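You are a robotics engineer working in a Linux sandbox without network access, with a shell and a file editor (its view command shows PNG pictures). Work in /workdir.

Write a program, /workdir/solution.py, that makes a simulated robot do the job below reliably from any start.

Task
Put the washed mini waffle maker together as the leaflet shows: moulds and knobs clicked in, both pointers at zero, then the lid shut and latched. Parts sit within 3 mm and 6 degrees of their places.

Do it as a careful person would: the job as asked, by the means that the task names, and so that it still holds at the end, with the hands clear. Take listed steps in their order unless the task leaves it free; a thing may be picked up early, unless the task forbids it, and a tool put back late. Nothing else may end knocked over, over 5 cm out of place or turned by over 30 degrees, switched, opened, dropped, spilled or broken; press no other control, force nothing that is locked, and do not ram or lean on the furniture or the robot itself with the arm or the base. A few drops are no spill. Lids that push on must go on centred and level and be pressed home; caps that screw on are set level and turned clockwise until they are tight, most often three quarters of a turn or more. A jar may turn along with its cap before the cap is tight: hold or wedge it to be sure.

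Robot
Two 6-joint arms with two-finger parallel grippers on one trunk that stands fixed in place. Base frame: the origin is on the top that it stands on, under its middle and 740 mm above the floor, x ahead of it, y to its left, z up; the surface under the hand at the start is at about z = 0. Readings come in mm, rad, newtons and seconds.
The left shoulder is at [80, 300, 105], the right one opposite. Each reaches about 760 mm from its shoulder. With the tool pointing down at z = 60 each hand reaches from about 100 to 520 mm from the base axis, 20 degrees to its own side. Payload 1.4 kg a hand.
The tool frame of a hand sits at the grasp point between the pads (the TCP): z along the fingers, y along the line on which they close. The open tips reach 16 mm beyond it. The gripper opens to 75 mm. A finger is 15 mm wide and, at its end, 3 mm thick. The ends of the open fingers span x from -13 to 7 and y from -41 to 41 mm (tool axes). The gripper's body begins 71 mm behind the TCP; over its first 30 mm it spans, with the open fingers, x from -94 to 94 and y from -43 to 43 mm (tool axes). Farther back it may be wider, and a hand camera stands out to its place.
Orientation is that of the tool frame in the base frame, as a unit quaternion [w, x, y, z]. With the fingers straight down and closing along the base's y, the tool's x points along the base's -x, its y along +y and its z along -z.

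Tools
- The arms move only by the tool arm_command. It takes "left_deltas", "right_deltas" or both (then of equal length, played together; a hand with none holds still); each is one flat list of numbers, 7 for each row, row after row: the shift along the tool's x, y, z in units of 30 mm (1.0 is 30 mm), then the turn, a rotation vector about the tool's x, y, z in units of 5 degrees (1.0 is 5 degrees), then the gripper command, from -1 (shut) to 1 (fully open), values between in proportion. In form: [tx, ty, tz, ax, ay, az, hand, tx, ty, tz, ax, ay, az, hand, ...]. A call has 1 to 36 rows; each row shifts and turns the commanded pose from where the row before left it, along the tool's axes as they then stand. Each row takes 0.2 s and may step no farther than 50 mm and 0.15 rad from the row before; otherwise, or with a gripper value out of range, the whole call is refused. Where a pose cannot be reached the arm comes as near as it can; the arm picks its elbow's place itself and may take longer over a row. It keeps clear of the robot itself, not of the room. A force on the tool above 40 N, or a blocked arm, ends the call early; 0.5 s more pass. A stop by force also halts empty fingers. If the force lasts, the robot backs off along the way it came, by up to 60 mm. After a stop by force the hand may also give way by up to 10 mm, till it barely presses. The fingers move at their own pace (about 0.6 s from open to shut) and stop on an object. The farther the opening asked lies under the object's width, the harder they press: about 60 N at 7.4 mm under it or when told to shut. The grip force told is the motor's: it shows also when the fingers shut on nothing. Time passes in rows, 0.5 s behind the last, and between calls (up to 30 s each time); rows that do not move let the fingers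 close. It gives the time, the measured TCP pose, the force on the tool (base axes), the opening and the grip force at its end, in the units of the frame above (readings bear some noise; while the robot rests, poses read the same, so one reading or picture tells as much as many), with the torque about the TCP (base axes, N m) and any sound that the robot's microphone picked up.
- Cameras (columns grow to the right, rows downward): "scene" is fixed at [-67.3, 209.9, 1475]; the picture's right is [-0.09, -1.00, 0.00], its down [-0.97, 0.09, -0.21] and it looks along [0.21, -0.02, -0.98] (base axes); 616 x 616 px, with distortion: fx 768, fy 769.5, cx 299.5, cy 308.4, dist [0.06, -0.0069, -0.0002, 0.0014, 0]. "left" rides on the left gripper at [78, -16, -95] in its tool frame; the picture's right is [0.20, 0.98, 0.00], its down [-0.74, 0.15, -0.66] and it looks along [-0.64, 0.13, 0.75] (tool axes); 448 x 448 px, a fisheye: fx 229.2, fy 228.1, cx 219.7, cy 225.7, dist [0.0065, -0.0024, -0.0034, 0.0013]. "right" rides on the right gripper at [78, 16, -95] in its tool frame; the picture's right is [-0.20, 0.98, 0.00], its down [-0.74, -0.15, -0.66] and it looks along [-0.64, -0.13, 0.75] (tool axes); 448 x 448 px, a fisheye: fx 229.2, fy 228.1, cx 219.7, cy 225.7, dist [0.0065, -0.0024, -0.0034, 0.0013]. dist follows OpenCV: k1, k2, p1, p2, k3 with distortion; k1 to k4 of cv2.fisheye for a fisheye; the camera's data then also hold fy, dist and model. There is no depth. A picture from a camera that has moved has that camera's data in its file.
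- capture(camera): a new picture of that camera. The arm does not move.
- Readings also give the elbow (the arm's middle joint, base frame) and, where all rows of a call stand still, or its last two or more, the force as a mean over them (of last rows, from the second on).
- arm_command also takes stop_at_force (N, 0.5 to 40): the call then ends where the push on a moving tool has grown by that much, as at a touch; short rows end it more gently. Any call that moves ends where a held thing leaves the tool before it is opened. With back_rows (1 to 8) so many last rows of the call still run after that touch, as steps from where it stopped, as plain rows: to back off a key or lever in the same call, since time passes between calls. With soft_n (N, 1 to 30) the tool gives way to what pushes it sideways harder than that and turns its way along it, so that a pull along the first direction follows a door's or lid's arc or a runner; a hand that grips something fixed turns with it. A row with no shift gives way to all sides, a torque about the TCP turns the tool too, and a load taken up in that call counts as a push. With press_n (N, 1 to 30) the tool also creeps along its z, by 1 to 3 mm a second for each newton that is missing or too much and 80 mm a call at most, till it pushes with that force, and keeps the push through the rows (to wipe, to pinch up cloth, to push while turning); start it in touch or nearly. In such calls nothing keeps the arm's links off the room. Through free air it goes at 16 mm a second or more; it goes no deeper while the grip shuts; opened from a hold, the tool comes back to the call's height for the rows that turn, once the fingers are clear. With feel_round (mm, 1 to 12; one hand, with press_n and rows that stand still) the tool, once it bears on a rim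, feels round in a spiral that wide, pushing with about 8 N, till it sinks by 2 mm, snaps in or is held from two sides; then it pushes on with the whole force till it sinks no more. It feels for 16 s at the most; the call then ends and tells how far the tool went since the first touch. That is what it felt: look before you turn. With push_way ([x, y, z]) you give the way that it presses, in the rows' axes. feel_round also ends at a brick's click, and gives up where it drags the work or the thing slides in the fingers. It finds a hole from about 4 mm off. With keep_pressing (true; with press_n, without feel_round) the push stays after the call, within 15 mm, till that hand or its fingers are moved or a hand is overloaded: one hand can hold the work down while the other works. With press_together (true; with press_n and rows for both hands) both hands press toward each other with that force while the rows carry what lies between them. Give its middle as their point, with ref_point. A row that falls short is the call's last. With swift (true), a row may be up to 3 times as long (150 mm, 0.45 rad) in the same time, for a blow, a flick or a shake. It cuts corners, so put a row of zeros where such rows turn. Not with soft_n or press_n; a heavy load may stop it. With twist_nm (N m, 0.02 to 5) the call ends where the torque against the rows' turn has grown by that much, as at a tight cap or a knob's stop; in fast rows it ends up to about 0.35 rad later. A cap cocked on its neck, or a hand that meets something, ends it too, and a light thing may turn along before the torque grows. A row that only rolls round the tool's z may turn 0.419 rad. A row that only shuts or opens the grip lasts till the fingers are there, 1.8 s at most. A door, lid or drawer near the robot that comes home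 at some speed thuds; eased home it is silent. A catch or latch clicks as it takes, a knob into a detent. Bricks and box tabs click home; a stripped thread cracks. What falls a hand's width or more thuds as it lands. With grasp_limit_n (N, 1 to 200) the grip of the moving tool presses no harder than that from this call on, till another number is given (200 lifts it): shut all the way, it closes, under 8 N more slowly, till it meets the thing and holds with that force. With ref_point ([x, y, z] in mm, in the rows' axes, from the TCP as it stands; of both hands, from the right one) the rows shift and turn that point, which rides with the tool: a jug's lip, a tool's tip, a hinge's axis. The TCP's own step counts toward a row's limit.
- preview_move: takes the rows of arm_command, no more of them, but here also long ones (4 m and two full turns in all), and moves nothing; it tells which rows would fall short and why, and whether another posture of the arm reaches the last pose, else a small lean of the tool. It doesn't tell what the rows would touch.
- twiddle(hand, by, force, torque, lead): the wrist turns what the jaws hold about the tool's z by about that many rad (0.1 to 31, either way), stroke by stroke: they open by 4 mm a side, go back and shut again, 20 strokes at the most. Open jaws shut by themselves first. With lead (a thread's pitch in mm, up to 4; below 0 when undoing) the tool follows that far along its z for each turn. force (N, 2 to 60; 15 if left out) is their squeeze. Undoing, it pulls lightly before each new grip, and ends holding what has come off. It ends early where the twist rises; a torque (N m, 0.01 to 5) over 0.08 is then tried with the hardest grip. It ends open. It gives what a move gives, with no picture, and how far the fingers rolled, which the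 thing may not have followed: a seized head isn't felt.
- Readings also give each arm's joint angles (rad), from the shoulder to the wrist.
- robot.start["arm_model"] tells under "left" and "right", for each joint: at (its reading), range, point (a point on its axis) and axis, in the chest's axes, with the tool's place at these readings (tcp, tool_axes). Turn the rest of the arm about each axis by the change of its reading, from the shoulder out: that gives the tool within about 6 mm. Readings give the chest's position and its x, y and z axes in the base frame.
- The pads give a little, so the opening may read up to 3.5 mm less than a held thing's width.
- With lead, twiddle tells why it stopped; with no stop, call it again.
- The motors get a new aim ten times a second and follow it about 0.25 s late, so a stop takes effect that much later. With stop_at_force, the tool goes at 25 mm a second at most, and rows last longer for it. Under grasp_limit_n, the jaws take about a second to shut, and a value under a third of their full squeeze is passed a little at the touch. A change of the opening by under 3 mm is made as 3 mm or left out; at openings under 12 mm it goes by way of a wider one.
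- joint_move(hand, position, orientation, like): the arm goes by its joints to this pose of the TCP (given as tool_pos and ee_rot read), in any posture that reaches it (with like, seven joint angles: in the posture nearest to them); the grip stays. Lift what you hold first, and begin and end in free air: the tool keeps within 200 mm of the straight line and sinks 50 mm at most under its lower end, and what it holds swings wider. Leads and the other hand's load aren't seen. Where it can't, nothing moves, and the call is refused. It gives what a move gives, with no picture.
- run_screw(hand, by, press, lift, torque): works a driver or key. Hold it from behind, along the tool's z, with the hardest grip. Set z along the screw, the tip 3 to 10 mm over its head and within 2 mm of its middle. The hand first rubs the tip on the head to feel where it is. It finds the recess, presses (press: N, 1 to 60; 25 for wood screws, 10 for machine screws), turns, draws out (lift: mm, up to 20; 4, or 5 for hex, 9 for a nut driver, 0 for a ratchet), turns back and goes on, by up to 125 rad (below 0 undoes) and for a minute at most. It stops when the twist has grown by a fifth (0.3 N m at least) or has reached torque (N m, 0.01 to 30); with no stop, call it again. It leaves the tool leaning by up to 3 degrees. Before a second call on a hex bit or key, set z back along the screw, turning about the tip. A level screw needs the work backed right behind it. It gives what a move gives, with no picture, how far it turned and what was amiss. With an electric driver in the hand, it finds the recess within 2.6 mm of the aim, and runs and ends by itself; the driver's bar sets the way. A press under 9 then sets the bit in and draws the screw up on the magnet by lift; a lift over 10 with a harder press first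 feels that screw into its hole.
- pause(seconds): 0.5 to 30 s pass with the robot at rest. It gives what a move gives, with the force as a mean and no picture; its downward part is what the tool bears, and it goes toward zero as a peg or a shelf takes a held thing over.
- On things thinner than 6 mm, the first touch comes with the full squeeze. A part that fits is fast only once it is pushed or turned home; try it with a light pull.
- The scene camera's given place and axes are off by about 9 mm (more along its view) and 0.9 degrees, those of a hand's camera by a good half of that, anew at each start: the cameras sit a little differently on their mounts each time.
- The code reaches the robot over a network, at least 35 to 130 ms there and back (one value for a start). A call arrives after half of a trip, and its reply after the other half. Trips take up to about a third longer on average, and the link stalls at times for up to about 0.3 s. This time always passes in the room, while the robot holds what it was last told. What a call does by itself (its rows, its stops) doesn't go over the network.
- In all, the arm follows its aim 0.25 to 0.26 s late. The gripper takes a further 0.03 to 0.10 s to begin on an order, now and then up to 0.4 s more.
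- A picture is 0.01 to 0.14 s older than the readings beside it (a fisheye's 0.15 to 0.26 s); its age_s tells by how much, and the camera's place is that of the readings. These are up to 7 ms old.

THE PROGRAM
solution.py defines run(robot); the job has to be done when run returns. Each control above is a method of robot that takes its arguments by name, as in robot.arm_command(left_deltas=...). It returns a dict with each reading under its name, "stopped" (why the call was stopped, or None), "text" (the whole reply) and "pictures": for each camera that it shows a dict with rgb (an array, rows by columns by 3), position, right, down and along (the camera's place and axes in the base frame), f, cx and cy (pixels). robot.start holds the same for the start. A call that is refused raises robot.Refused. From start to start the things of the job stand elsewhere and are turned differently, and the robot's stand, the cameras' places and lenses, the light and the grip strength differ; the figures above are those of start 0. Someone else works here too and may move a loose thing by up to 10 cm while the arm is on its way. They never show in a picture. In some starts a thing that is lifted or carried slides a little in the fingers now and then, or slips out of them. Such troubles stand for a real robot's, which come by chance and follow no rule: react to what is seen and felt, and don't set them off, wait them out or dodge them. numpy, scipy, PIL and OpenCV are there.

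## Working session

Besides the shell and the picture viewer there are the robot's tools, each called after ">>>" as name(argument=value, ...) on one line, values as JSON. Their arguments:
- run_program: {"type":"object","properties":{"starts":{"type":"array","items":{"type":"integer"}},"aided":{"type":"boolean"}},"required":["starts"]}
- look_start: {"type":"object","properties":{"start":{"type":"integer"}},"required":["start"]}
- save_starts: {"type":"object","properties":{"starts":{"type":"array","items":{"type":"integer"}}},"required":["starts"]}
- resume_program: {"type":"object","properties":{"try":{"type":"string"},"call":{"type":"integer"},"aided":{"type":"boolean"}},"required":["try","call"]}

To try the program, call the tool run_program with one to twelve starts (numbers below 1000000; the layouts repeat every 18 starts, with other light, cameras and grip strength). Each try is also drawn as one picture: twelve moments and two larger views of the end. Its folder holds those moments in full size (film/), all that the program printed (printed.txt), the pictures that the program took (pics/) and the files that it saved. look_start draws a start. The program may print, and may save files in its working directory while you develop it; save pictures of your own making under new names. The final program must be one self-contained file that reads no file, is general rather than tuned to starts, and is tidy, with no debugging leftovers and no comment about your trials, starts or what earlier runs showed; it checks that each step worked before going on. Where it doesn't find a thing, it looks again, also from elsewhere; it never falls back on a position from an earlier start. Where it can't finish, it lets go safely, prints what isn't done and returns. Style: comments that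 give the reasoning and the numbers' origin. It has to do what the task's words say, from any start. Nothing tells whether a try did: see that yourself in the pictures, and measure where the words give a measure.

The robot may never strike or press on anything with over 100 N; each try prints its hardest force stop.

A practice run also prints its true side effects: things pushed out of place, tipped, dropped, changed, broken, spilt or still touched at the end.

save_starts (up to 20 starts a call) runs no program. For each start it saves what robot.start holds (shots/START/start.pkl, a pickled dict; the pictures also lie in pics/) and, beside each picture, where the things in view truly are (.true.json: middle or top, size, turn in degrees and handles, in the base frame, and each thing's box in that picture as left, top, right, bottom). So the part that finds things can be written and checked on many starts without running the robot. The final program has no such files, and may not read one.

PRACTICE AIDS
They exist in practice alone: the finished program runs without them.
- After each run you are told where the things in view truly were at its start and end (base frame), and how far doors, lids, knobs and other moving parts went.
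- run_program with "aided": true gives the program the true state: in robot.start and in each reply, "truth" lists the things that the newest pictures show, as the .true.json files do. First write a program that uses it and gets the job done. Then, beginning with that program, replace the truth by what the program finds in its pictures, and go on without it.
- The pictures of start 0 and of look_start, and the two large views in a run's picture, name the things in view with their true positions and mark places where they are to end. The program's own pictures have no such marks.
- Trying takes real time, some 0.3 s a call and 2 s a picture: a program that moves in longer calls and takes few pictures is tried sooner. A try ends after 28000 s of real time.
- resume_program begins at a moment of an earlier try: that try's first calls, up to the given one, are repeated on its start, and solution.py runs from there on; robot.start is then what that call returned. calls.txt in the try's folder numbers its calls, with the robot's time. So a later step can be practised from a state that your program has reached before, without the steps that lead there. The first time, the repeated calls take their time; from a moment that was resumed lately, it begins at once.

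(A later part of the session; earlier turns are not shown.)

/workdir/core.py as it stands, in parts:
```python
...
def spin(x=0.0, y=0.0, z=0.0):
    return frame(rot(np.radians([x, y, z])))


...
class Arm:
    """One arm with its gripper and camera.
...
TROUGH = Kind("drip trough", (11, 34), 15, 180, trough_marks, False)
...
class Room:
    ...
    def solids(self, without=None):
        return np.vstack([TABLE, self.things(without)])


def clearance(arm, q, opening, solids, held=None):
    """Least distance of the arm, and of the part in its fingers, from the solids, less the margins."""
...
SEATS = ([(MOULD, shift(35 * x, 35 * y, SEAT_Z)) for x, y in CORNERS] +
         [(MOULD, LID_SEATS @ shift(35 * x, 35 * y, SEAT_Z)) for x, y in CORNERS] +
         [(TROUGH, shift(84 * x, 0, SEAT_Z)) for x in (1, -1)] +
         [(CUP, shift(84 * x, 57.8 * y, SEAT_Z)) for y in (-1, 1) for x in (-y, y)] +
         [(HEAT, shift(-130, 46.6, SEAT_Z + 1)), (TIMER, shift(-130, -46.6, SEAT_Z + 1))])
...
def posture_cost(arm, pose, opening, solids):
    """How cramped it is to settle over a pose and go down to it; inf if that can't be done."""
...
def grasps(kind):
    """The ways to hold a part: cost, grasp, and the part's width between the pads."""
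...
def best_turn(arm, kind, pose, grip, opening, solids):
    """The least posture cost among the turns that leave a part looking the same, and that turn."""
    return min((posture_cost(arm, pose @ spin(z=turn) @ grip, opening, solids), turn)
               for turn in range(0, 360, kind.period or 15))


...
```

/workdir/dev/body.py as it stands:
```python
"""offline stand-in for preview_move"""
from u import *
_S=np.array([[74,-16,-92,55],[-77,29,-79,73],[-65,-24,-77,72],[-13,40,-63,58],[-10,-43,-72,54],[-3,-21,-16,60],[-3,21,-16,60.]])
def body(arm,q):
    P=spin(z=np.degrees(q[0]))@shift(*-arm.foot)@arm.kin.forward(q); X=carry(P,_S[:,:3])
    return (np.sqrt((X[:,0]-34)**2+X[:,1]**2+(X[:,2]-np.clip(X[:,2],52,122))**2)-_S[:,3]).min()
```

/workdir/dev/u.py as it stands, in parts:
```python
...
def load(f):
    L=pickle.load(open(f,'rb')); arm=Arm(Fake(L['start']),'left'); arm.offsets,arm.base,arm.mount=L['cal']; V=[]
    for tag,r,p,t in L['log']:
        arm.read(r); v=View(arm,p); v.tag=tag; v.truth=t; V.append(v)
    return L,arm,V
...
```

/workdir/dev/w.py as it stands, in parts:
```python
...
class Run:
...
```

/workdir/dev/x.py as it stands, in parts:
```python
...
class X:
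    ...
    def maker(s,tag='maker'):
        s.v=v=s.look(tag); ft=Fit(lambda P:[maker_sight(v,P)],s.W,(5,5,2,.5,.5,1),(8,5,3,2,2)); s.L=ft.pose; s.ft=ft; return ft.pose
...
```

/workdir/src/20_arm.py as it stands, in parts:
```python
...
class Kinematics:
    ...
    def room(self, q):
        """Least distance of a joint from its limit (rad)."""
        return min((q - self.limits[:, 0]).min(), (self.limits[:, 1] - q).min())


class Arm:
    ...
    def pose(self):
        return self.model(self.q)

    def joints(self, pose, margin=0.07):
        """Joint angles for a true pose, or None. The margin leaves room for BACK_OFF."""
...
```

>>> run_program(starts=[54,60,63,65,68,69])

```text
start 54: the program ran to its end; ended at 839 s after 384 calls; force stops 0; side effects: none; picture: runs/037_start54/film.png
truly, at the start (base frame, mm): mini waffle maker middle [382.0, 513.0, 28.0], turned -92.0 degrees; drip trough middle [260.0, 326.0, 8.0], turned -91.0 degrees; drip trough middle [153.0, 271.0, 8.0], turned -58.0 degrees; corner cup middle [180.0, 443.0, 8.0], turned -62.0 degrees; corner cup middle [256.0, 239.0, 8.0], turned -72.0 degrees; corner cup middle [358.0, 185.0, 8.0], turned -87.0 degrees; corner cup middle [485.0, 183.0, 8.0], turned -100.0 degrees; mini mould middle [132.0, 112.0, 7.0], turned -80.0 degrees; mini mould middle [239.0, 34.0, 7.0], turned -120.0 degrees; mini mould middle [416.0, 185.0, 7.0], turned -95.0 degrees; mini mould middle [339.0, 13.0, 7.0], turned -100.0 degrees; mini mould middle [380.0, 90.0, 7.0], turned -81.0 degrees; mini mould middle [418.0, 4.0, 7.0], turned -90.0 degrees; mini mould middle [532.0, 89.0, 7.0], turned -96.0 degrees; mini mould middle [520.0, 10.0, 7.0], turned -98.0 degrees;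 heat knob middle [312.0, 207.0, 9.0], turned -92.0 degrees
truly, at the end (base frame, mm): mini waffle maker middle [382.0, 483.0, 28.0], turned -92.0 degrees; drip trough middle [490.0, 487.0, 44.0], turned -93.0 degrees; drip trough middle [153.0, 271.0, 8.0], turned -58.0 degrees; corner cup middle [256.0, 239.0, 8.0], turned -72.0 degrees; corner cup middle [358.0, 185.0, 8.0], turned -87.0 degrees; corner cup middle [485.0, 183.0, 8.0], turned -100.0 degrees; mini mould middle [432.0, 270.0, 43.0], turned -2.0 degrees; mini mould middle [440.0, 454.0, 43.0], turned -92.0 degrees; mini mould middle [443.0, 524.0, 43.0], turned 88.0 degrees; mini mould middle [370.0, 457.0, 43.0], turned -92.0 degrees; mini mould middle [373.0, 527.0, 43.0], turned -92.0 degrees; mini mould middle [435.0, 340.0, 43.0], turned -93.0 degrees; mini mould middle [365.0, 343.0, 43.0], turned -2.0 degrees; mini mould middle [362.0, 273.0, 43.0], turned -92.0 degrees; heat knob middle [312.0, 207.0, 9.0], turned -92.0 degrees; timer knob middle [247.0, 133.0, 9.0], turned -87.0 degrees
Trying again: the drip trough is not seen in its seat
Stopped: a drip trough could not be put into its seat
undone ['drip trough (2) not seated', 'corner cup (4) not seated', 'heat knob (1) not seated', 'timer knob (1) not seated', 'lid not shut', 'lid not latched']
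real 893 cpu 129 pics 87

start 60: the program ran to its end; ended at 1069 s after 825 calls; force stops 0; side effects: none; picture: runs/037_start60/film.png
truly, at the start (base frame, mm): mini waffle maker middle [382.0, 488.0, 28.0], turned -92.0 degrees; drip trough middle [185.0, 434.0, 8.0], turned -89.0 degrees; drip trough middle [146.0, 312.0, 8.0], turned -88.0 degrees; corner cup middle [226.0, 325.0, 8.0], turned -70.0 degrees; corner cup middle [163.0, 203.0, 8.0], turned -56.0 degrees; corner cup middle [257.0, 243.0, 8.0], turned -62.0 degrees; corner cup middle [485.0, 194.0, 8.0], turned -94.0 degrees; mini mould middle [264.0, 93.0, 7.0], turned -90.0 degrees; mini mould middle [132.0, 120.0, 7.0], turned -101.0 degrees; mini mould middle [409.0, 163.0, 7.0], turned -99.0 degrees; mini mould middle [327.0, 10.0, 7.0], turned -82.0 degrees; mini mould middle [383.0, 86.0, 7.0], turned -94.0 degrees; mini mould middle [415.0, 8.0, 7.0], turned -93.0 degrees; mini mould middle [495.0, 99.0, 7.0], turned -87.0 degrees; mini mould middle [584.0, 63.0, 7.0], turned -76.0 degrees; heat knob middle [229.0, 187.0, 9.0], turned -72.0 degrees
truly, at the end (base frame, mm): mini waffle maker middle [382.0, 488.0, 28.0], turned -92.0 degrees; drip trough middle [486.0, 494.0, 46.0], turned -92.0 degrees; drip trough middle [321.0, 498.0, 44.0], turned -92.0 degrees; corner cup middle [323.0, 557.0, 44.0], turned -146.0 degrees; corner cup middle [163.0, 203.0, 8.0], turned -56.0 degrees; corner cup middle [320.0, 441.0, 44.0], turned 66.0 degrees; corner cup middle [487.0, 434.0, 46.0], turned 53.0 degrees; mini mould middle [440.0, 460.0, 43.0], turned -1.0 degrees; mini mould middle [366.0, 348.0, 43.0], turned -2.0 degrees; mini mould middle [442.0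, 530.0, 43.0], turned -1.0 degrees; mini mould middle [372.0, 532.0, 43.0], turned -1.0 degrees; mini mould middle [370.0, 462.0, 43.0], turned -92.0 degrees; mini mould middle [436.0, 346.0, 43.0], turned -91.0 degrees; mini mould middle [434.0, 276.0, 43.0], turned -1.0 degrees; mini mould middle [364.0, 278.0, 43.0], turned -1.0 degrees; heat knob middle [229.0, 187.0, 9.0], turned -72.0 degrees
Trying again: the robot refused a move: it found no way there; nothing moved
   if least <= 0 or near < -25 or near < 15 and not arm.allows([back, q], opening):
                                                     ~~~~~~~~~~^^^^^^^^^^^^^^^^^^^^
  File "/workdir/core.py", line 270, in allows
    return "would meet" not in self.robot.preview_move(**self.rows(steps, opening))["text"]
                               ~~~~~~~~~~~~~~~~~~~~~~~^^^^^^^^^^^^^^^^^^^^^^^^^^^^^
  File "/workdir/dev/h.py", line 13, in g
    s.n+=1; out=f(**a)
                ~^^^^^
           ~~~~~~~~~~~~^^
Refused: row 8 goes too far

real 1073 cpu 90 pics 100

start 63: the program ran to its end; ended at 694 s after 501 calls; force stops 0; side effects: none; picture: runs/037_start63/film.png
truly, at the start (base frame, mm): mini waffle maker middle [373.0, 486.0, 28.0], turned -92.0 degrees; drip trough middle [174.0, 448.0, 8.0], turned -115.0 degrees; drip trough middle [158.0, 309.0, 8.0], turned -94.0 degrees; corner cup middle [212.0, 331.0, 8.0], turned -88.0 degrees; corner cup middle [238.0, 246.0, 8.0], turned -127.0 degrees; corner cup middle [339.0, 144.0, 8.0], turned -96.0 degrees; corner cup middle [498.0, 189.0, 8.0], turned -93.0 degrees; mini mould middle [150.0, 134.0, 7.0], turned -62.0 degrees; mini mould middle [161.0, 19.0, 7.0], turned -66.0 degrees; mini mould middle [276.0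, 79.0, 7.0], turned -96.0 degrees; mini mould middle [288.0, 5.0, 7.0], turned -93.0 degrees; mini mould middle [407.0, 139.0, 7.0], turned -116.0 degrees; mini mould middle [399.0, 45.0, 7.0], turned -113.0 degrees; mini mould middle [582.0, 121.0, 7.0], turned -104.0 degrees; mini mould middle [569.0, 28.0, 7.0], turned -120.0 degrees; heat knob middle [183.0, 206.0, 9.0], turned -118.0 degrees
truly, at the end (base frame, mm): mini waffle maker middle [373.0, 486.0, 28.0], turned -92.0 degrees; drip trough middle [174.0, 448.0, 8.0], turned -115.0 degrees; drip trough middle [156.0, 312.0, 8.0], turned -93.0 degrees; corner cup middle [212.0, 332.0, 8.0], turned -89.0 degrees; corner cup middle [238.0, 246.0, 8.0], turned -127.0 degrees; corner cup middle [339.0, 144.0, 8.0], turned -96.0 degrees; corner cup middle [498.0, 189.0, 8.0], turned -93.0 degrees; mini mould middle [423.0, 273.0, 43.0], turned -2.0 degrees; mini mould middle [364.0, 530.0, 43.0], turned -2.0 degrees; mini mould middle [431.0, 457.0, 43.0], turned -92.0 degrees; mini mould middle [361.0, 460.0, 43.0], turned -2.0 degrees; mini mould middle [434.0, 527.0, 43.0], turned -92.0 degrees; mini mould middle [426.0, 343.0, 43.0], turned -92.0 degrees; mini mould middle [356.0, 346.0, 43.0], turned -2.0 degrees; mini mould middle [353.0, 276.0, 43.0], turned -92.0 degrees; heat knob middle [183.0, 206.0, 9.0], turned -118.0 degrees
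Trying again: the robot refused a move: it found no way there; nothing moved
Trying again: the robot refused a move: it found no way there; nothing moved
Trying again: the robot refused a move: it found no way there; nothing moved
Trying again: the robot refused a move: it found no way there; nothing moved
Trying again: the robot refused a move: it found no way there; nothing moved
Trying again: the robot refused a move: it found no way there; nothing moved
Stopped: a drip trough could not be put into its seat
    ~~~~~~~~~~~~^^
  File "/workdir/core.py", line 1722, in recover
    arm.rise(25)
    ~~~~~~~~^^^^
  File "/workdir/core.py", line 399, in rise
    self.sync()
    ~~~~~~~~~^^
  File "/workdir/core.py", line 255, in sync
    self.call("joint_move", hand=self.hand, position=self.aim[:3, 3].tolist(),
    ~~~~~~~~~^^^^^^^^^^^^^^^^^^^^^^^^^^^^^^^^^^^^^^^^^^^^^^^^^^^^^^^^^^^^^^^^^
              orientation=[float(w), float(x), float(y), float(z)])
              ^^^^^^^^^^^^^^^^^^^^^^^^^^^^^^^^^^^^^^^^^^^^^^^^^^^^^
  File "/workdir/core.py", line 234, in call
    raise Trouble("the robot refused a move: %s" % refusal)
core.Trouble: the robot refused a move: it found no way there; nothing moved

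real 685 cpu 66 pics 64

start 65: the program ran to its end; ended at 1000 s after 1408 calls; force stops 0; side effects: maker cup is still touched; picture: runs/037_start65/film.png
truly, at the start (base frame, mm): mini waffle maker middle [388.0, 477.0, 28.0], turned -92.0 degrees; drip trough middle [202.0, 415.0, 8.0], turned -98.0 degrees; drip trough middle [261.0, 221.0, 8.0], turned -92.0 degrees; corner cup middle [139.0, 417.0, 8.0], turned -118.0 degrees; corner cup middle [175.0, 299.0, 8.0], turned -110.0 degrees; corner cup middle [373.0, 187.0, 8.0], turned -101.0 degrees; corner cup middle [446.0, 165.0, 8.0], turned -111.0 degrees; mini mould middle [208.0, 92.0, 7.0], turned -82.0 degrees; mini mould middle [196.0, 14.0, 7.0], turned -97.0 degrees; mini mould middle [337.0, 77.0, 7.0], turned -99.0 degrees; mini mould middle [333.0, 4.0, 7.0], turned -90.0 degrees; mini mould middle [432.0, 83.0, 7.0], turned -88.0 degrees; mini mould middle [423.0, 7.0, 7.0], turned -91.0 degrees; mini mould middle [625.0, 100.0, 7.0], turned -101.0 degrees; mini mould middle [537.0, 71.0, 7.0], turned -124.0 degrees; heat knob middle [215.0, 184.0, 9.0], turned -100.0 degrees
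truly, at the end (base frame, mm): mini waffle maker middle [388.0, 477.0, 28.0], turned -92.0 degrees; drip trough middle [327.0, 489.0, 46.0], turned -92.0 degrees; drip trough middle [492.0, 481.0, 46.0], turned -93.0 degrees; corner cup middle [326.0, 430.0, 44.0], turned -69.0 degrees; corner cup middle [188.0, 303.0, 47.0], turned -105.0 degrees; corner cup middle [373.0, 187.0, 8.0], turned -101.0 degrees; corner cup middle [493.0, 422.0, 46.0], turned -44.0 degrees; mini mould middle [446.0, 448.0, 43.0], turned -2.0 degrees; mini mould middle [371.0, 337.0, 43.0], turned -2.0 degrees; mini mould middle [449.0, 518.0, 43.0], turned -92.0 degrees; mini mould middle [379.0, 521.0, 43.0], turned -3.0 degrees; mini mould middle [376.0, 451.0, 43.0], turned -92.0 degrees; mini mould middle [441.0, 334.0, 43.0], turned -93.0 degrees; mini mould middle [368.0, 267.0, 43.0], turned -92.0 degrees; mini mould middle [438.0, 264.0, 43.0], turned -92.0 degrees; heat knob middle [215.0, 184.0, 9.0], turned -100.0 degrees
Trying again: the mould is not seen under the hand
Trying again: the corner cup is not seen in its seat
Trying again: the robot refused a move: it found no way there; nothing moved
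Trying again: the left arm was stopped: stopped in row 6 (left hand): the arm was blocked (arm near the robot's body); the commanded pose is now the measured one
Trying again: the left arm was stopped: stopped in row 5 (left hand): the arm was blocked (arm near the robot's body); the commanded pose is now the measured one
Trying again: the corner cup has shifted in the fingers
Trying again: the robot refused a move: it found no way there; nothing moved
Stopped: a corner cup could not be put into its seat
 EASE])
    ~~~~~~~~~^^^^^^^^^^^^^^^^^^^^^^^^^^^^^^^^^^^^^^^^^^^^^^^^^^^^^^^^^^^^^^^^^^^^^^^^^^^^^^^^
  File "/workdir/core.py", line 302, in move
    self.sync()
    ~~~~~~~~~^^
  File "/workdir/core.py", line 255, in sync
    self.call("joint_move", hand=self.hand, position=self.aim[:3, 3].tolist(),
    ~~~~~~~~~^^^^^^^^^^^^^^^^^^^^^^^^^^^^^^^^^^^^^^^^^^^^^^^^^^^^^^^^^^^^^^^^^
              orientation=[float(w), float(x), float(y), float(z)])
              ^^^^^^^^^^^^^^^^^^^^^^^^^^^^^^^^^^^^^^^^^^^^^^^^^^^^^
  File "/workdir/core.py", line 234, in call
    raise Trouble("the robot refused a move: %s" % refusal)
core.Trouble: the robot refused a move: it found no way there; nothing moved

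real 1035 cpu 98 pics 99

start 68: the program ran to its end; ended at 752 s after 369 calls; force stops 0; side effects: none; picture: runs/037_start68/film.png
truly, at the start (base frame, mm): mini waffle maker middle [391.0, 471.0, 28.0], turned -90.0 degrees; drip trough middle [167.0, 386.0, 8.0], turned -78.0 degrees; drip trough middle [263.0, 252.0, 8.0], turned -81.0 degrees; corner cup middle [221.0, 405.0, 8.0], turned -70.0 degrees; corner cup middle [332.0, 154.0, 8.0], turned -80.0 degrees; corner cup middle [534.0, 141.0, 8.0], turned -106.0 degrees; mini mould middle [142.0, 183.0, 7.0], turned -77.0 degrees; mini mould middle [144.0, 80.0, 7.0], turned -105.0 degrees; mini mould middle [278.0, 80.0, 7.0], turned -91.0 degrees; mini mould middle [305.0, 9.0, 7.0], turned -88.0 degrees; mini mould middle [423.0, 116.0, 7.0], turned -82.0 degrees; mini mould middle [421.0, 0.0, 7.0], turned -94.0 degrees; mini mould middle [633.0, 125.0, 7.0], turned -84.0 degrees; mini mould middle [539.0, 4.0, 7.0], turned -85.0 degrees; heat knob middle [227.0, 178.0, 9.0], turned -55.0 degrees; timer knob middle [283.0, 140.0, 9.0], turned -96.0 degrees
truly, at the end (base frame, mm): mini waffle maker middle [391.0, 471.0, 28.0], turned -90.0 degrees; drip trough middle [499.0, 483.0, 46.0], turned 91.0 degrees; drip trough middle [263.0, 252.0, 8.0], turned -81.0 degrees; corner cup middle [221.0, 405.0, 8.0], turned -70.0 degrees; corner cup middle [201.0, 315.0, 8.0], turned -119.0 degrees; corner cup middle [332.0, 154.0, 8.0], turned -80.0 degrees; corner cup middle [534.0, 141.0, 8.0], turned -106.0 degrees; mini mould middle [450.0, 260.0, 43.0], turned -90.0 degrees; mini mould middle [380.0, 444.0, 43.0], turned 0.0 degrees; mini mould middle [450.0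, 444.0, 43.0], turned -90.0 degrees; mini mould middle [380.0, 514.0, 43.0], turned 0.0 degrees; mini mould middle [450.0, 514.0, 43.0], turned -90.0 degrees; mini mould middle [450.0, 330.0, 43.0], turned -90.0 degrees; mini mould middle [380.0, 260.0, 43.0], turned 0.0 degrees; mini mould middle [380.0, 330.0, 43.0], turned -90.0 degrees; heat knob middle [227.0, 178.0, 9.0], turned -55.0 degrees
truly, parts that move: waffle maker lid turns from 0 (shut) to 180 (open) degrees: 180 at the start, 180 to 180 on the way, 180 at the end; lid latch turns from 0 (shut) to 90 (open) degrees: 90 at the start, 90 to 90 on the way, 90 at the end
Stopped: a drip trough could not be put into its seat
undone ['drip trough (1) not seated', 'corner cup (4) not seated', 'heat knob (1) not seated', 'timer knob (1) not seated', 'lid not shut', 'lid not latched']
real 767 cpu 109 pics 83

start 69: the program ran to its end; ended at 952 s after 412 calls; force stops 1, the hardest at 40 N; side effects: none; picture: runs/037_start69/film.png
truly, at the start (base frame, mm): mini waffle maker middle [352.0, 510.0, 28.0], turned -84.0 degrees; drip trough middle [168.0, 452.0, 8.0], turned -83.0 degrees; drip trough middle [263.0, 247.0, 8.0], turned -92.0 degrees; corner cup middle [162.0, 310.0, 8.0], turned -57.0 degrees; corner cup middle [326.0, 122.0, 8.0], turned -110.0 degrees; corner cup middle [473.0, 158.0, 8.0], turned -74.0 degrees; mini mould middle [156.0, 132.0, 7.0], turned -91.0 degrees; mini mould middle [216.0, 8.0, 7.0], turned -55.0 degrees; mini mould middle [400.0, 195.0, 7.0], turned -110.0 degrees; mini mould middle [315.0, 41.0, 7.0], turned -99.0 degrees; mini mould middle [421.0, 90.0, 7.0], turned -96.0 degrees; mini mould middle [409.0, 3.0, 7.0],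 turned -81.0 degrees; mini mould middle [509.0, 79.0, 7.0], turned -85.0 degrees; mini mould middle [612.0, 3.0, 7.0], turned -119.0 degrees; heat knob middle [154.0, 250.0, 9.0], turned -119.0 degrees; timer knob middle [251.0, 146.0, 9.0], turned -119.0 degrees
truly, at the end (base frame, mm): mini waffle maker middle [359.0, 473.0, 28.0], turned -92.0 degrees; drip trough middle [468.0, 478.0, 44.0], turned -91.0 degrees; drip trough middle [227.0, 53.0, 8.0], turned -154.0 degrees; corner cup middle [175.0, 386.0, 8.0], turned -84.0 degrees; corner cup middle [162.0, 310.0, 8.0], turned -57.0 degrees; corner cup middle [326.0, 122.0, 8.0], turned -110.0 degrees; corner cup middle [473.0, 158.0, 8.0], turned -74.0 degrees; mini mould middle [347.0, 447.0, 43.0], turned -2.0 degrees; mini mould middle [420.0, 514.0, 43.0], turned -2.0 degrees; mini mould middle [344.0, 333.0, 43.0], turned -92.0 degrees; mini mould middle [417.0, 445.0, 43.0], turned -92.0 degrees; mini mould middle [350.0, 517.0, 43.0], turned -92.0 degrees; mini mould middle [414.0, 331.0, 43.0], turned -2.0 degrees; mini mould middle [412.0, 261.0, 43.0], turned -91.0 degrees; mini mould middle [342.0, 263.0, 43.0], turned -92.0 degrees; heat knob middle [154.0, 250.0, 9.0], turned -119.0 degrees
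Stopped: a drip trough could not be put into its seat
undone ['drip trough (1) not seated', 'corner cup (4) not seated', 'heat knob (1) not seated', 'timer knob (1) not seated', 'lid not shut', 'lid not latched']
real 984 cpu 154 pics 103
```

```bash
cd /workdir/runs
for s in 54 68 69; do echo "== $s"; grep -n "loose\|^[0-9]* p[0-9]* (" 037_start$s/notes.txt | cut -c1-700 | head -1; awk '/STATE mould/{c++} c>=8' 037_start$s/notes.txt | cut -c1-150; done
```

```text
== 54
3:31 p14 (moul 119.00 111.00 1.40) (corn 467.00 33.00 0.20) (drip 357.00 -339.00 0.20) (corn 76.00 -265.00 0.30) (moul 227.00 30.00 2.50) (moul 327.00 8.00 2.80) (moul 405.00 -2.00 2.80) (corn 433.00 -124.00 0.10) (moul 368.00 86.00 2.50) (moul 403.00 182.00 2.40) (heat 298.00 205.00 3.40) (time 236.00 131.00 1.00) (corn 344.00 182.00 4.30) (drip 141.00 268.00 1.80) (drip 245.00 326.00 1.90) (corn 242.00 237.00 5.20) (corn 170.00 441.00 4.30) (corn 473.00 177.00 3.30) (moul 521.00 83.00 2.40) (moul 509.00 4.00 2.40) (drip 572.00 -12.00 0.40)
297 p58 STATE mould t 593.60
308 p59 drip trough [84.  0.] from [248.8 323.7] cost 11.15 pitch 5.00
310 p60   refit 0.78 40 [ 2.  -0.8  0.6  0.   0.   0.1]
313 p60   gripped 67.70 [-1.4  0.7  0.2  0.2 -0.3  0.1]
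317 p61   held 0.64 28 4 [-0.   0.   1.5  0.2  0.4 -0.6]
317 p61   maker 0.81 358 [ 1.2  0.9  0.5 -0.  -0.3 -0.2] [0.1 0.1 0.1]
319 p62   held 0.59 26 28 [ 0.5 -0.   1.3  0.3 -1.  -2. ]
319 p62   maker 0.83 306 [-0.5 -0.5  0.6 -0.2 -0.2  0.1] [0.1 0.1 0.1]
325 p62   down [ 2.3  1.3  2.1  0.8 -0.4  0.4]
326 p62   press 6 [ 2.9  2.1  0.3  1.3 -0.4  0.4] 0
332 p63   maker 0.25 78 [-0.6 -2.1 -0.1  0.7 -0.2  0.2] [0.4 0.1 0.4]
332 p63   sits drip trough 0.90 46 [ 2.5 -1.2] -0.30
334 p64   maker 0.85 331 [-5.2 -1.8 -0.1  0.2 -0.3  0.3] [0.1 0.1 0.1]
334 p64   sits drip trough 0.43 22 [-0.1 -1.4] 0.79
336 p65   maker 0.79 479 [ 0.2 -2.3 -0.4 -0.3 -0.3 -0.3] [0.1 0.1 0.2]
336 p65   sits drip trough 0.49 25 [-0.3 -0.1] 1.21
337 p66 TROUBLE the drip trough is not seen in its seat
== 68
3:31 p14 (corn -99.00 467.00 0.10) (corn -104.00 529.00 0.10) (moul 147.00 179.00 2.50) (moul 147.00 74.00 1.30) (corn 395.00 200.00 0.10) (corn 450.00 -86.00 0.40) (corn 422.00 169.00 0.20) (moul 308.00 -0.00 2.50) (moul 281.00 72.00 1.60) (moul 428.00 105.00 1.50) (moul 423.00 -12.00 2.20) (time 284.00 133.00 2.70) (corn 422.00 614.00 0.10) (corn 396.00 607.00 0.30) (corn 335.00 146.00 4.30) (heat 232.00 170.00 1.70) (drip 268.00 245.00 3.10) (corn 150.00 119.00 0.20) (drip 175.00 380.00 1.60) (corn 230.00 400.00 5.60) (corn 206.00 309.00 5.40) (moul 542.00 -9.00 1.70) (moul 640.00 110.00 0.80) (corn 541.00 128.00 4.30)
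269 p58 STATE mould t 535.80
304 p61 drip trough [84.  0.] from [176.1 382.6] cost 42.63 pitch 5.00
307 p62   refit 0.74 29 [-0.8  2.7  0.1 -0.  -0.   0.2]
311 p62   gripped 21.60 [-2.3 -1.   1.1  0.3 -0.1  0.1]
315 p63   held 0.63 12 4 [ 0.1  0.5 -1.5 -0.1  0.7  1.1]
315 p63   maker 0.81 484 [-1.2 -0.6 -0.7 -0.2 -0.3 -0. ] [0.2 0.1 0.2]
318 p64   held 0.65 13 4 [ 0.2  0.6 -0.5 -0.1  0.4  1.1]
318 p64   maker 0.77 454 [-0.2 -0.1 -0.7 -0.1 -0.3  0. ] [0.1 0.1 0.2]
323 p64   down [ 0.6  0.2  0.4 -0.1 -0.1  0. ]
324 p64   press 6 [ 0.5 -1.2 -2.1 -0.8 -0.1 -0. ] 0
330 p65   maker 0.79 457 [-0.2  0.2 -1.  -0.2 -0.4  0. ] [0.1 0.1 0.2]
330 p65   sits drip trough 0.75 24 [-0.1 -1.9] -0.03
330 p65 STATE drip trough t 613.30
== 69
3:31 p14 (heat 168.00 249.00 1.00) (moul 171.00 129.00 1.90) (drip 277.00 246.00 3.10) (corn 482.00 55.00 0.20) (moul 331.00 38.00 2.30) (moul 233.00 5.00 2.60) (moul 424.00 1.00 2.50) (moul 437.00 87.00 2.10) (time 266.00 144.00 1.50) (corn 341.00 119.00 2.80) (corn 490.00 156.00 1.70) (corn 194.00 171.00 0.20) (moul 415.00 194.00 2.90) (drip 183.00 451.00 2.50) (corn 191.00 385.00 3.60) (corn 176.00 307.00 5.10) (moul 526.00 76.00 2.90) (moul 631.00 -1.00 0.90) (drip 568.00 3.00 0.50)
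332 p77 STATE mould t 725.80
334 p78 drip trough [84.  0.] from [183.9 452.1] cost 6.72 pitch 10.00
337 p79   refit 0.76 39 [0.6 0.8 1.1 0.  0.1 1.1]
340 p79   gripped 67.60 [-1.4  1.9  0.7 -0.  -0.4  0.1]
343 p80   held 0.66 29 4 [-0.5 -0.  -2.9  0.  -0.6 -0.2]
343 p80   maker 0.83 335 [ 0.9  1.8  0.4 -0.1 -0.4 -0.1] [0.1 0.1 0.2]
345 p81   held 0.77 34 4 [-0.1 -0.  -0.5  0.2  1.2 -0.2]
345 p81   maker 0.84 284 [ 0.1  0.1 -0.  -0.1 -0.2  0.1] [0.2 0.1 0.1]
349 p81   down [-0.5 -0.5  0.5  0.1  0.1  0. ]
350 p81   press 6 [-0.7 -0.9 -0.4  0.2  0.1  0.2] 0
356 p82   maker 0.86 306 [ 0.1  0.   0.5 -0.1 -0.5 -0.1] [0.2 0.1 0.2]
356 p82   sits drip trough 0.76 39 [ 0.3 -0.3] 0.78
356 p82 STATE drip trough t 773.90
392 p100 lift to [215.8  37. ]
392 p100 hold drip trough [278.1 244.1] 46.77 [  0.   0. 114.]
394 p101   refit 0.78 28 [-1.2 -2.   0.5  0.   0.  -1.3]
397 p101   gripped 24.60
```

```bash
cd /workdir/runs; for s in 60 63 65; do echo "== $s"; awk '/STATE mould/{c++} c>=8' 037_start$s/notes.txt | grep -v "  maker\|  held" | cut -c1-130 | head -62; done; head -c 600 ../shots/0/pics/*scene*.true.json | tr -d ' \n'
```

```text
== 60
288 p64 STATE mould t 628.60
295 p65 drip trough [84.  0.] from [172.8 441.7] cost 12.22 pitch 10.00
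297 p66   refit 0.65 33 [ 4.2 -0.4  0.4  0.   0.1  1.2]
302 p66   gripped 67.50 [-0.6  0.7  0.7  0.5 -0.5  0.1]
313 p68   down [-0.2  0.2  1.   0.2  0.1  0. ]
314 p68   press 6 [ 2.   0.9 -3.4  0.7 -0.  -0. ] 0
320 p69   sits drip trough 0.39 20 [2.6 0.9] -0.82
322 p70   sits drip trough 0.53 27 [1.5 1. ] -0.59
322 p70 STATE drip trough t 690.90
413 p71 lift to [299.5 108.3]
413 p71 hold drip trough [133.5 318.6] 52.94 [ 15.2  27.4 -56.6]
424 p72   refit 0.86 30 [ 0.8  1.4 -0.8  0.   0.  -0.2]
426 p72 TROUBLE the robot refused a move: it found no way there; nothing moved
520 p73 lift to [299.5 108.3]
520 p73 hold drip trough [133.5 318.5] 52.94 [ 15.2  27.4 -56.6]
531 p74   refit 0.82 28 [ 1.3  0.1  0.7 -0.  -0.  -0.5]
543 p74   gripped 21.40
555 p75 drip trough [-84.   0.] from [302.6 107.9] cost 3.51 pitch 5.00
557 p76   refit 0.63 32 [-0.6  0.4  0.3  0.   0.1 -0. ]
560 p76   gripped 67.50 [ 0.9  1.6  0.3  0.  -0.4 -0.3]
568 p78   down [-0.2  0.2  2.2  0.2 -0.   0.1]
569 p78   press 6 [ 0.5  0.4 -2.3  0.1  0.1  0.1] 0
575 p79   sits drip trough 0.55 28 [ 0.8 -0.4] 0.09
575 p79 STATE drip trough t 846.70
577 p80 corner cup [ 84.  -57.8] from [473.9 199.6] cost 22.12 pitch 5.00
580 p81   refit 0.71 17 [-1.1 -3.1 -0.5  0.   0.   0. ]
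583 p81   gripped 25.00 [-0.4  0.2  1.3 -0.  -0.2 -0.2]
590 p83   down [-0.5 -0.1  1.2  0.2 -0.1  0.2]
591 p83   press 6 [ 0.  -0.3 -1.2  0.4 -0.3  0.2] 0
597 p84   sits corner cup 0.67 16 [2.7 0.1] -0.00
599 p85   sits corner cup 0.62 15 [-0.4  0. ] -0.00
599 p85 STATE corner cup t 899.60
642 p86 corner cup [-84.  -57.8] from [244.8 249.3] cost 18.83 pitch 5.00
645 p87   refit 0.75 18 [ 1.1 -0.3  1.2  0.  -0.1 -0. ]
648 p87   gripped 23.40 [ 0.  -0.5  0.2  0.3  0.2  0.1]
658 p89   down [-0.   0.5  3.9 -0.2 -0.1  0.2]
659 p89   press 6 [ 0.1 -0.1  3.1 -0.2 -0.1  0.2] 0
670 p91   down [ 1.  -0.5  4.2 -0.3  0.1  0.2]
671 p91   press 6 [ 1.2 -0.8  3.4 -0.4  0.2  0.1] 0
681 p93   down [-1.2 -0.3  1.  -0.1 -0.1  0. ]
682 p93   press 6 [-1.  -1.3  0.5 -0.3 -0.1 -0.1] 0
689 p94   sits corner cup 0.67 16 [ 0.  -0.7] 0.00
689 p94 STATE corner cup t 997.00
775 p95 corner cup [-84.   57.8] from [212.9 332.3] cost 24.31 pitch 0.00
777 p96   refit 0.71 17 [ 2.   1.6 -0.3 -0.  -0.   0. ]
781 p96   gripped 23.40 [ 0.8 -0.6 -0.3  0.8  0.4  0.3]
791 p98   down [ 0.2 -0.9  2.4  0.1  0.1  0. ]
792 p98   press 6 [ 0.8  1.1 -2.1  0.1  0.3 -0.1] 0
798 p99   sits corner cup 0.58 14 [0.1 0. ] -0.00
798 p99 STATE corner cup t 1064.20
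== 63
273 p59 STATE mould t 566.40
397 p62 lift to [253.8  64.3]
397 p62 hold drip trough [152.5 306.2] 46.77 [  0.  -0. 114.]
403 p63   refit 0.59 19 [ 3.4 -5.2 -1.5 -0.   0.   2.4]
405 p63 TROUBLE the robot refused a move: it found no way there; nothing moved
421 p63 TROUBLE the robot refused a move: it found no way there; nothing moved
437 p63 TROUBLE the robot refused a move: it found no way there; nothing moved
453 p63 TROUBLE the robot refused a move: it found no way there; nothing moved
469 p63 TROUBLE the robot refused a move: it found no way there; nothing moved
485 p63 TROUBLE the robot refused a move: it found no way there; nothing moved
== 65
295 p68 STATE mould t 621.10
297 p69 drip trough [84.  0.] from [270.9 221.4] cost 14.68 pitch 15.00
299 p70   refit 0.78 40 [ 1.9  0.9 -0.3  0.   0.1  0.6]
302 p70   gripped 67.80 [-1.3  0.2  0.9  0.3 -0.3 -0. ]
308 p72   down [-1.7 -1.3  4.5  0.1  0.3 -0.2]
309 p72   press 6 [-2.1 -0.9 -1.1  0.4  0.5 -0.1] 0
315 p73   sits drip trough 0.55 28 [-1.1 -0.1] -0.25
315 p73 STATE drip trough t 656.90
322 p74 drip trough [-84.   0.] from [209.6 417.2] cost 10.71 pitch 5.00
325 p75   refit 0.71 36 [-1.8 -0.9  1.  -0.  -0.   1.4]
329 p75   gripped 67.80 [-2.3  1.3  1.4 -0.1 -0.5  0.3]
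336 p77   down [-1.5 -1.2  0.7  0.1  0.3  0.1]
337 p77   press 6 [-1.3 -0.9 -0.2  0.2  0.3  0.1] 0
343 p78   sits drip trough 0.53 27 [0.4 0.4] 0.18
343 p78 STATE drip trough t 701.00
345 p79 corner cup [ 84.  -57.8] from [454.8 166.4] cost 19.56 pitch 10.00
347 p80   refit 1.00 24 [ 0.8 -0.2 -0.7 -0.   0.   0. ]
350 p80   gripped 25.00 [-0.2  0.6  1.1  0.2 -0.  -0.1]
356 p82   down [-0.7 -0.1  0.8  0.3 -0.2  0. ]
357 p82   press 6 [ 2.3 -0.2 -2.4  0.3 -1.   0. ] 0
363 p83   sits corner cup 0.46 11 [-0.6  0.2] 0.00
365 p84   sits corner cup 0.67 16 [-0.3 -0.9] -0.00
365 p84 STATE corner cup t 745.20
513 p85 corner cup [-84.  -57.8] from [145.9 419.4] cost 17.20 pitch 5.00
516 p86   refit 0.96 23 [ 0.   1.   0.1  0.   0.  -0. ]
520 p86   gripped 23.40 [-1.6 -1.7  0.9  0.3 -0.5 -0.2]
528 p88   down [ 0.1  0.9  1.2  0.  -0.3  0.3]
529 p88   press 6 [ 0.4 -1.  -2.6 -0.1 -0.5  0.3] 0
535 p89   sits corner cup 0.50 12 [-0.5 -0. ] 0.00
537 p90   sits corner cup 0.50 12 [0.  0.7] 0.00
539 p91   sits corner cup 0.46 11 [-0.2 -0.2] 0.00
540 p92 TROUBLE the corner cup is not seen in its seat
737 p93 corner cup [-84.  -57.8] from [183.2 299.2] cost 33.41 pitch 0.00
741 p93 TROUBLE the robot refused a move: it found no way there; nothing moved
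941 p94 corner cup [-84.  -57.8] from [183.5 299.4] cost 31.57 pitch 0.00
948 p94   STOP stopped in row 6 (left hand): the arm was blocked (arm near the robot's body); the commanded pose is now the measur
948 p94 TROUBLE the left arm was stopped: stopped in row 6 (left hand): the arm was blocked (arm near the robot's body); the comma
950 p94   STOP stopped in row 2 (left hand): the arm was blocked (arm near the robot's body); the commanded pose is now the measur
951 p94   STOP stopped in row 2 (left hand): the arm was blocked (arm near the robot's body); the commanded pose is now the measur
952 p94   STOP stopped in row 2 (left hand): the arm was blocked (arm near the robot's body); the commanded pose is now the measur
953 p94   STOP stopped in row 2 (left hand): the arm was blocked (arm near the robot's body); the commanded pose is now the measur
954 p94   STOP stopped in row 2 (left hand): the arm was blocked (arm near the robot's body); the commanded pose is now the measur
955 p94   STOP stopped in row 2 (left hand): the arm was blocked (arm near the robot's body); the commanded pose is now the measur
956 p94   STOP stopped in row 2 (left hand): the arm was blocked (arm near the robot's body); the commanded pose is now the measur
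957 p94   STOP stopped in row 2 (left hand): the arm was blocked (arm near the robot's body); the commanded pose is now the measur
1162 p95 corner cup [-84.  -57.8] from [183.2 299.4] cost 31.22 pitch 0.00
1171 p95   STOP stopped in row 5 (left hand): the arm was blocked (arm near the robot's body); the commanded pose is now the measu
1171 p95 TROUBLE the left arm was stopped: stopped in row 5 (left hand): the arm was blocked (arm near the robot's body); the comm
1173 p95   STOP stopped in row 2 (left hand): the arm was blocked (arm near the robot's body); the commanded pose is now the measu
1174 p95   STOP stopped in row 1 (left hand): the arm was blocked (arm near the robot's body); the commanded pose is now the measu
1175 p95   STOP stopped in row 2 (left hand): the arm was blocked (arm near the robot's body); the commanded pose is now the measu
1176 p95   STOP stopped in row 2 (left hand): the arm was blocked (arm near the robot's body); the commanded pose is now the measu
1177 p95   STOP stopped in row 2 (left hand): the arm was blocked (arm near the robot's body); the commanded pose is now the measu
1178 p95   STOP stopped in row 2 (left hand): the arm was blocked (arm near the robot's body); the commanded pose is now the measu
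1373 p96 corner cup [-84.  -57.8] from [182.9 299.5] cost 31.38 pitch 0.00
1384 p97   refit 0.83 20 [ 1.6  3.4 -1.  -0.   0.   0. ]
1391 p97   gripped 25.00 [-6.   0.6 -2.6 -0.5 -0.3 -2.2]
1397 p98 TROUBLE the corner cup has shifted in the fingers
1401 p98 TROUBLE the robot refused a move: it found no way there; nothing moved
{"time_s":0.0,"things":[{"name":"miniwafflemaker","centre":[382.0,513.0,28.0],"size":[177.0,256.0,55.0],"yaw":-92.0,"tilt":0,"foot_top_z":[0.0,56.0],"box":[95,184,188,316]},{"name":"driptrough","centre":[260.0,326.0,8.0],"size":[68.0,22.0,15.0],"yaw":-91.0,"tilt":0,"foot_top_z":[0.0,15.0]},{"name":"driptrough","centre":[153.0,271.0,8.0],"size":[68.0,22.0,15.0],"yaw":-58.0,"tilt":0,"foot_top_z":[0.0,15.0],"box":[268,337,290,359]},{"name":"cornercup","centre":[180.0,443.0,8.0],"size":[26.0,26.0,16.0],"yaw":-62.0,"ti
```

```bash
cd /workdir/runs; sed -n '398,408p' 037_start63/calls.txt | cut -c1-170; echo; sed -n '738,742p;942,949p' 037_start65/calls.txt | cut -c1-170; cd ../dev; cat w.py | head -30; cat > t64.py <<'E'
from w import *
from body import body
for run,idx in (('037_start60',(72,73,74)),('037_start63',(62,63)),('037_start65',(93,94,95,96,97,98))):
    R=Run(run)
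    for i in idx:
        a=R[i].job.arm; print(run,i,R.L[i][0] if hasattr(R,'L') else '','q',np.degrees(a.q).round(),'body q %.1f aim %.1f'%(body(a,a.q),body(a,a.q_aim)),'guard %.0f'%clearance(a,a.q,a.opening,a.guard),a.reading[:3,3].round(),a.pose[:3,3].round())
E
python t64.py
```

```text
398 608.0 s arm_command
399 610.4 s arm_command
400 612.8 s arm_command
401 615.2 s arm_command
402 617.6 s arm_command
403 617.7 s capture
404 619.3 s arm_command
405 620.8 s arm_command
406 621.5 s arm_command
407 622.3 s arm_command
408 623.1 s arm_command

738 840.0 s arm_command
739 840.8 s joint_move
740 841.7 s arm_command
741 843.1 s arm_command
742 844.1 s arm_command
942 869.7 s joint_move
943 870.7 s arm_command
944 871.5 s joint_move
945 872.2 s arm_command
946 873.0 s joint_move
947 874.5 s arm_command
948 875.8 s arm_command
949 876.6 s arm_command
"""offline access to harness logs"""
import sys,os; sys.path.insert(0,'/workdir/dev'); os.environ.setdefault('OMP_NUM_THREADS','1')
_d=os.getcwd(); os.chdir('/tmp'); import h; os.chdir(_d)
from u import *
import core
core.note=lambda *w: print(*map(h.fmt,w))
class Run:
    def __init__(s,name): s.L=pickle.load(open(f'/workdir/runs/{name}/log.pkl','rb')); s.name=name
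    def __len__(s): return len(s.L)
    def __getitem__(s,i):
        tag,pic,st,tr=s.L[i]; j=pickle.loads(st); v=View(j.arm,pic); v.tag=tag; v.truth=tr; v.job=j; return v
def sheet(run,ix,cols=4,size=340,half=None):
    R=Run(run) if isinstance(run,str) else run; ims=[]
    for i in ix:
        v=R[i]; im=cv2.resize(draw(v,k=1),(size,size)) if half is None else crop(v,v.arm.mount,np.array([0,0,25.]),half,size)
        cv2.putText(im,'%d %s'%(i,v.tag),(3,14),0,.45,(0,255,255)); ims.append(im)
    save('/workdir/v/a.png',ims,cols)
if __name__=='__main__':
    sheet(sys.argv[1],[int(a) for a in sys.argv[5:]],int(sys.argv[2]),int(sys.argv[3]),int(sys.argv[4]) or None)
037_start60 72 refit<come_down q [-43. -39. 144.  66.  80.  21.] body q -1.6 aim -1.5 guard -20 [164. 335.  66.] [148. 330.  62.]
037_start60 73 inspect<choose q [-16.   2. 123.  69.  90.   6.] body q 40.9 aim 44.7 guard 13 [218. 340.  57.] [204. 344.  60.]
037_start60 74 refit<come_down q [-42. -40. 145.  65.  80.  21.] body q -1.5 aim -1.5 guard -25 [165. 335.  61.] [149. 330.  57.]
037_start63 62 inspect<choose q [  2. -21. 133.  66.  86. -67.] body q 43.7 aim 47.3 guard 18 [228. 324.  73.] [219. 321.  71.]
037_start63 63 refit<come_down q [-30. -15. 142.  61.  90.  30.] body q 12.8 aim 18.0 guard 6 [168. 337.  28.] [165. 331.  27.]
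037_start65 93 inspect<choose q [ 11.  -2. 125.  73.  95. -24.] body q 40.0 aim 44.9 guard 20 [209. 304.  68.] [217. 305.  65.]
037_start65 94 inspect<choose q [ 11.  -1. 126.  72.  96. -24.] body q 35.7 aim 39.4 guard 16 [204. 307.  63.] [212. 308.  60.]
037_start65 95 inspect<choose q [ 11.  -0. 126.  73.  96. -23.] body q 37.9 aim 41.5 guard 18 [204. 306.  64.] [212. 307.  61.]
037_start65 96 inspect<choose q [ 12.  -0. 126.  73.  96. -23.] body q 35.8 aim 39.6 guard 16 [201. 306.  62.] [209. 307.  59.]
037_start65 97 refit<come_down q [-12. -52. 150.  59.  87.  32.] body q -1.3 aim -1.3 guard -10 [186. 295.  56.] [191. 300.  58.]
037_start65 98 line_up<put q [-27.   8. 102.  63.  87.  14.] body q 138.6 aim 145.2 guard 120 [326. 417.  93.] [331. 423.  93.]
```

```bash
cd /workdir/dev; cat > t65.py <<'E'
from w import *
from body import body
Arm.allows=lambda s,st,op: all(body(s,q)>0 for q in st)
for run,f in (('037_start68','s330.pkl'),('037_start69','s356.pkl'),('037_start54','s297.pkl')):
    j=pickle.load(open(f'/workdir/runs/{run}/{f}','rb')); arm,room=j.arm,j.room
    seat=SEATS[9][1]; print(run,room.maker[:2,3],room.wall,[(p.kind.name[:4],*p.pose[:2,3].round().astype(int).tolist(),round(p.weight,1)) for p in room.loose if p.weight>.5])
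    S=room.solids(); names=['table']+['fixed']*len(room.fixed)+['base','hinge','lid','tab','handle','latch']+['s'+p.kind.name[:4] for p in room.seated]+['loose']*20
    for cost,grip,width in grasps(TROUGH):
        if cost>5: continue
        o=''
        for turn in (0,180):
            pose=room.maker@seat@spin(z=turn)@grip; q=arm.joints(pose,.1)
            if q is None: o+=' noik'; continue
            c=[clearance(arm,q,width+8,S[i:i+1]) for i in range(len(S))]
            o+=' %s %.1f pc %.0f'%(names[np.argmin(c)],min(c),posture_cost(arm,pose,width+8,S))
        print('  put w',width,'c',cost,o)
    for p in room.loose:
        if p.kind is TROUGH and p.weight>.8:
            S=room.solids(without=p)
            print('  take',p.pose[:2,3],[(w,round(best_turn(arm,TROUGH,p.pose,g,min(w+12,75),S)[0],0)) for c,g,w in grasps(TROUGH) if c<5])
E
python t65.py 2>&1 | sed 's/np.float64//g' | cut -c1-260
```

```text
037_start68 [426.12 467.81] 618.6228103406943 [('corn', 540, 128, (7.6)), ('heat', 234, 170, (2.9)), ('time', 288, 129, (2.4)), ('corn', 334, 141, (9.7)), ('drip', 270, 245, (0.8)), ('corn', 229, 398, (7.9)), ('corn', 210, 309, (10.5))]
  put w 68 c 0.0  base 5.0 pc 2 noik
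  put w 22 c 0.0  smoul 3.5 pc 9 noik
  put w 68 c 2.0  base 5.0 pc 2 noik
  put w 22 c 2.0  smoul 3.6 pc 8 noik
  put w 68 c 2.0  base 5.0 pc 1 noik
  put w 22 c 2.0  smoul 3.2 pc 10 noik
  put w 68 c 4.0  base 5.0 pc 2 noik
  put w 22 c 4.0  smoul 3.9 pc 7 noik
  put w 68 c 4.0  base 5.0 pc 1 noik
  put w 22 c 4.0  fixed -1.4 pc inf noik
037_start69 [400.48 479.94] 625.8715565453292 [('heat', 169, 248, (1.3)), ('time', 264, 145, 1.0), ('corn', 341, 119, (14.6)), ('drip', 275, 245, (1.2)), ('corn', 491, 156, (17.7)), ('corn', 177, 308, (12.9)), ('corn', 191, 386, (10.4))]
  put w 68 c 0.0  base 5.0 pc 2 noik
  put w 22 c 0.0  smoul 3.5 pc 9 noik
  put w 68 c 2.0  base 5.0 pc 2 noik
  put w 22 c 2.0  smoul 3.6 pc 8 noik
  put w 68 c 2.0  base 5.0 pc 2 noik
  put w 22 c 2.0  smoul 3.2 pc 10 noik
  put w 68 c 4.0  base 5.0 pc 2 noik
  put w 22 c 4.0  smoul 3.9 pc 7 noik
  put w 68 c 4.0  base 5.0 pc 2 noik
  put w 22 c 4.0  fixed -11.4 pc inf noik
  take [275.2  245.47] [(np.int64(68), inf), (np.int64(22), inf), (np.int64(68), inf), (np.int64(22), inf), (np.int64(68), inf), (np.int64(22), inf), (np.int64(68), inf), (np.int64(22), inf), (np.int64(68), inf), (np.int64(22), inf)]
037_start54 [397.23 485.55] 623.8634011163283 [('drip', 245, 326, (1.9)), ('corn', 170, 441, (4.3)), ('heat', 301, 204, (1.7)), ('time', 236, 130, (1.1)), ('drip', 141, 267, (2.7)), ('corn', 245, 237, (6.1)), ('corn', 344, 177, (2.0)), ('corn', 476, 179, (1.8)
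  put w 68 c 0.0  base 5.0 pc 2 noik
  put w 22 c 0.0  smoul 3.5 pc 9 noik
  put w 68 c 2.0  base 5.0 pc 2 noik
  put w 22 c 2.0  smoul 3.6 pc 8 noik
  put w 68 c 2.0  base 5.0 pc 2 noik
  put w 22 c 2.0  fixed -3.3 pc inf noik
  put w 68 c 4.0  base 5.0 pc 2 noik
  put w 22 c 4.0  smoul 3.9 pc 7 noik
  put w 68 c 4.0  base 5.0 pc 2 noik
  put w 22 c 4.0  fixed -20.1 pc inf noik
  take [244.9  325.79] [(np.int64(68), (7.0)), (np.int64(22), (4.0)), (np.int64(68), (16.0)), (np.int64(22), (4.0)), (np.int64(68), (8.0)), (np.int64(22), (4.0)), (np.int64(68), inf), (np.int64(22), (4.0)), (np.int64(68), inf), (np.int64(22), (3.0))]
  take [141.26 267.37] [(np.int64(68), inf), (np.int64(22), inf), (np.int64(68), inf), (np.int64(22), inf), (np.int64(68), inf), (np.int64(22), inf), (np.int64(68), inf), (np.int64(22), inf), (np.int64(68), inf), (np.int64(22), inf)]
```

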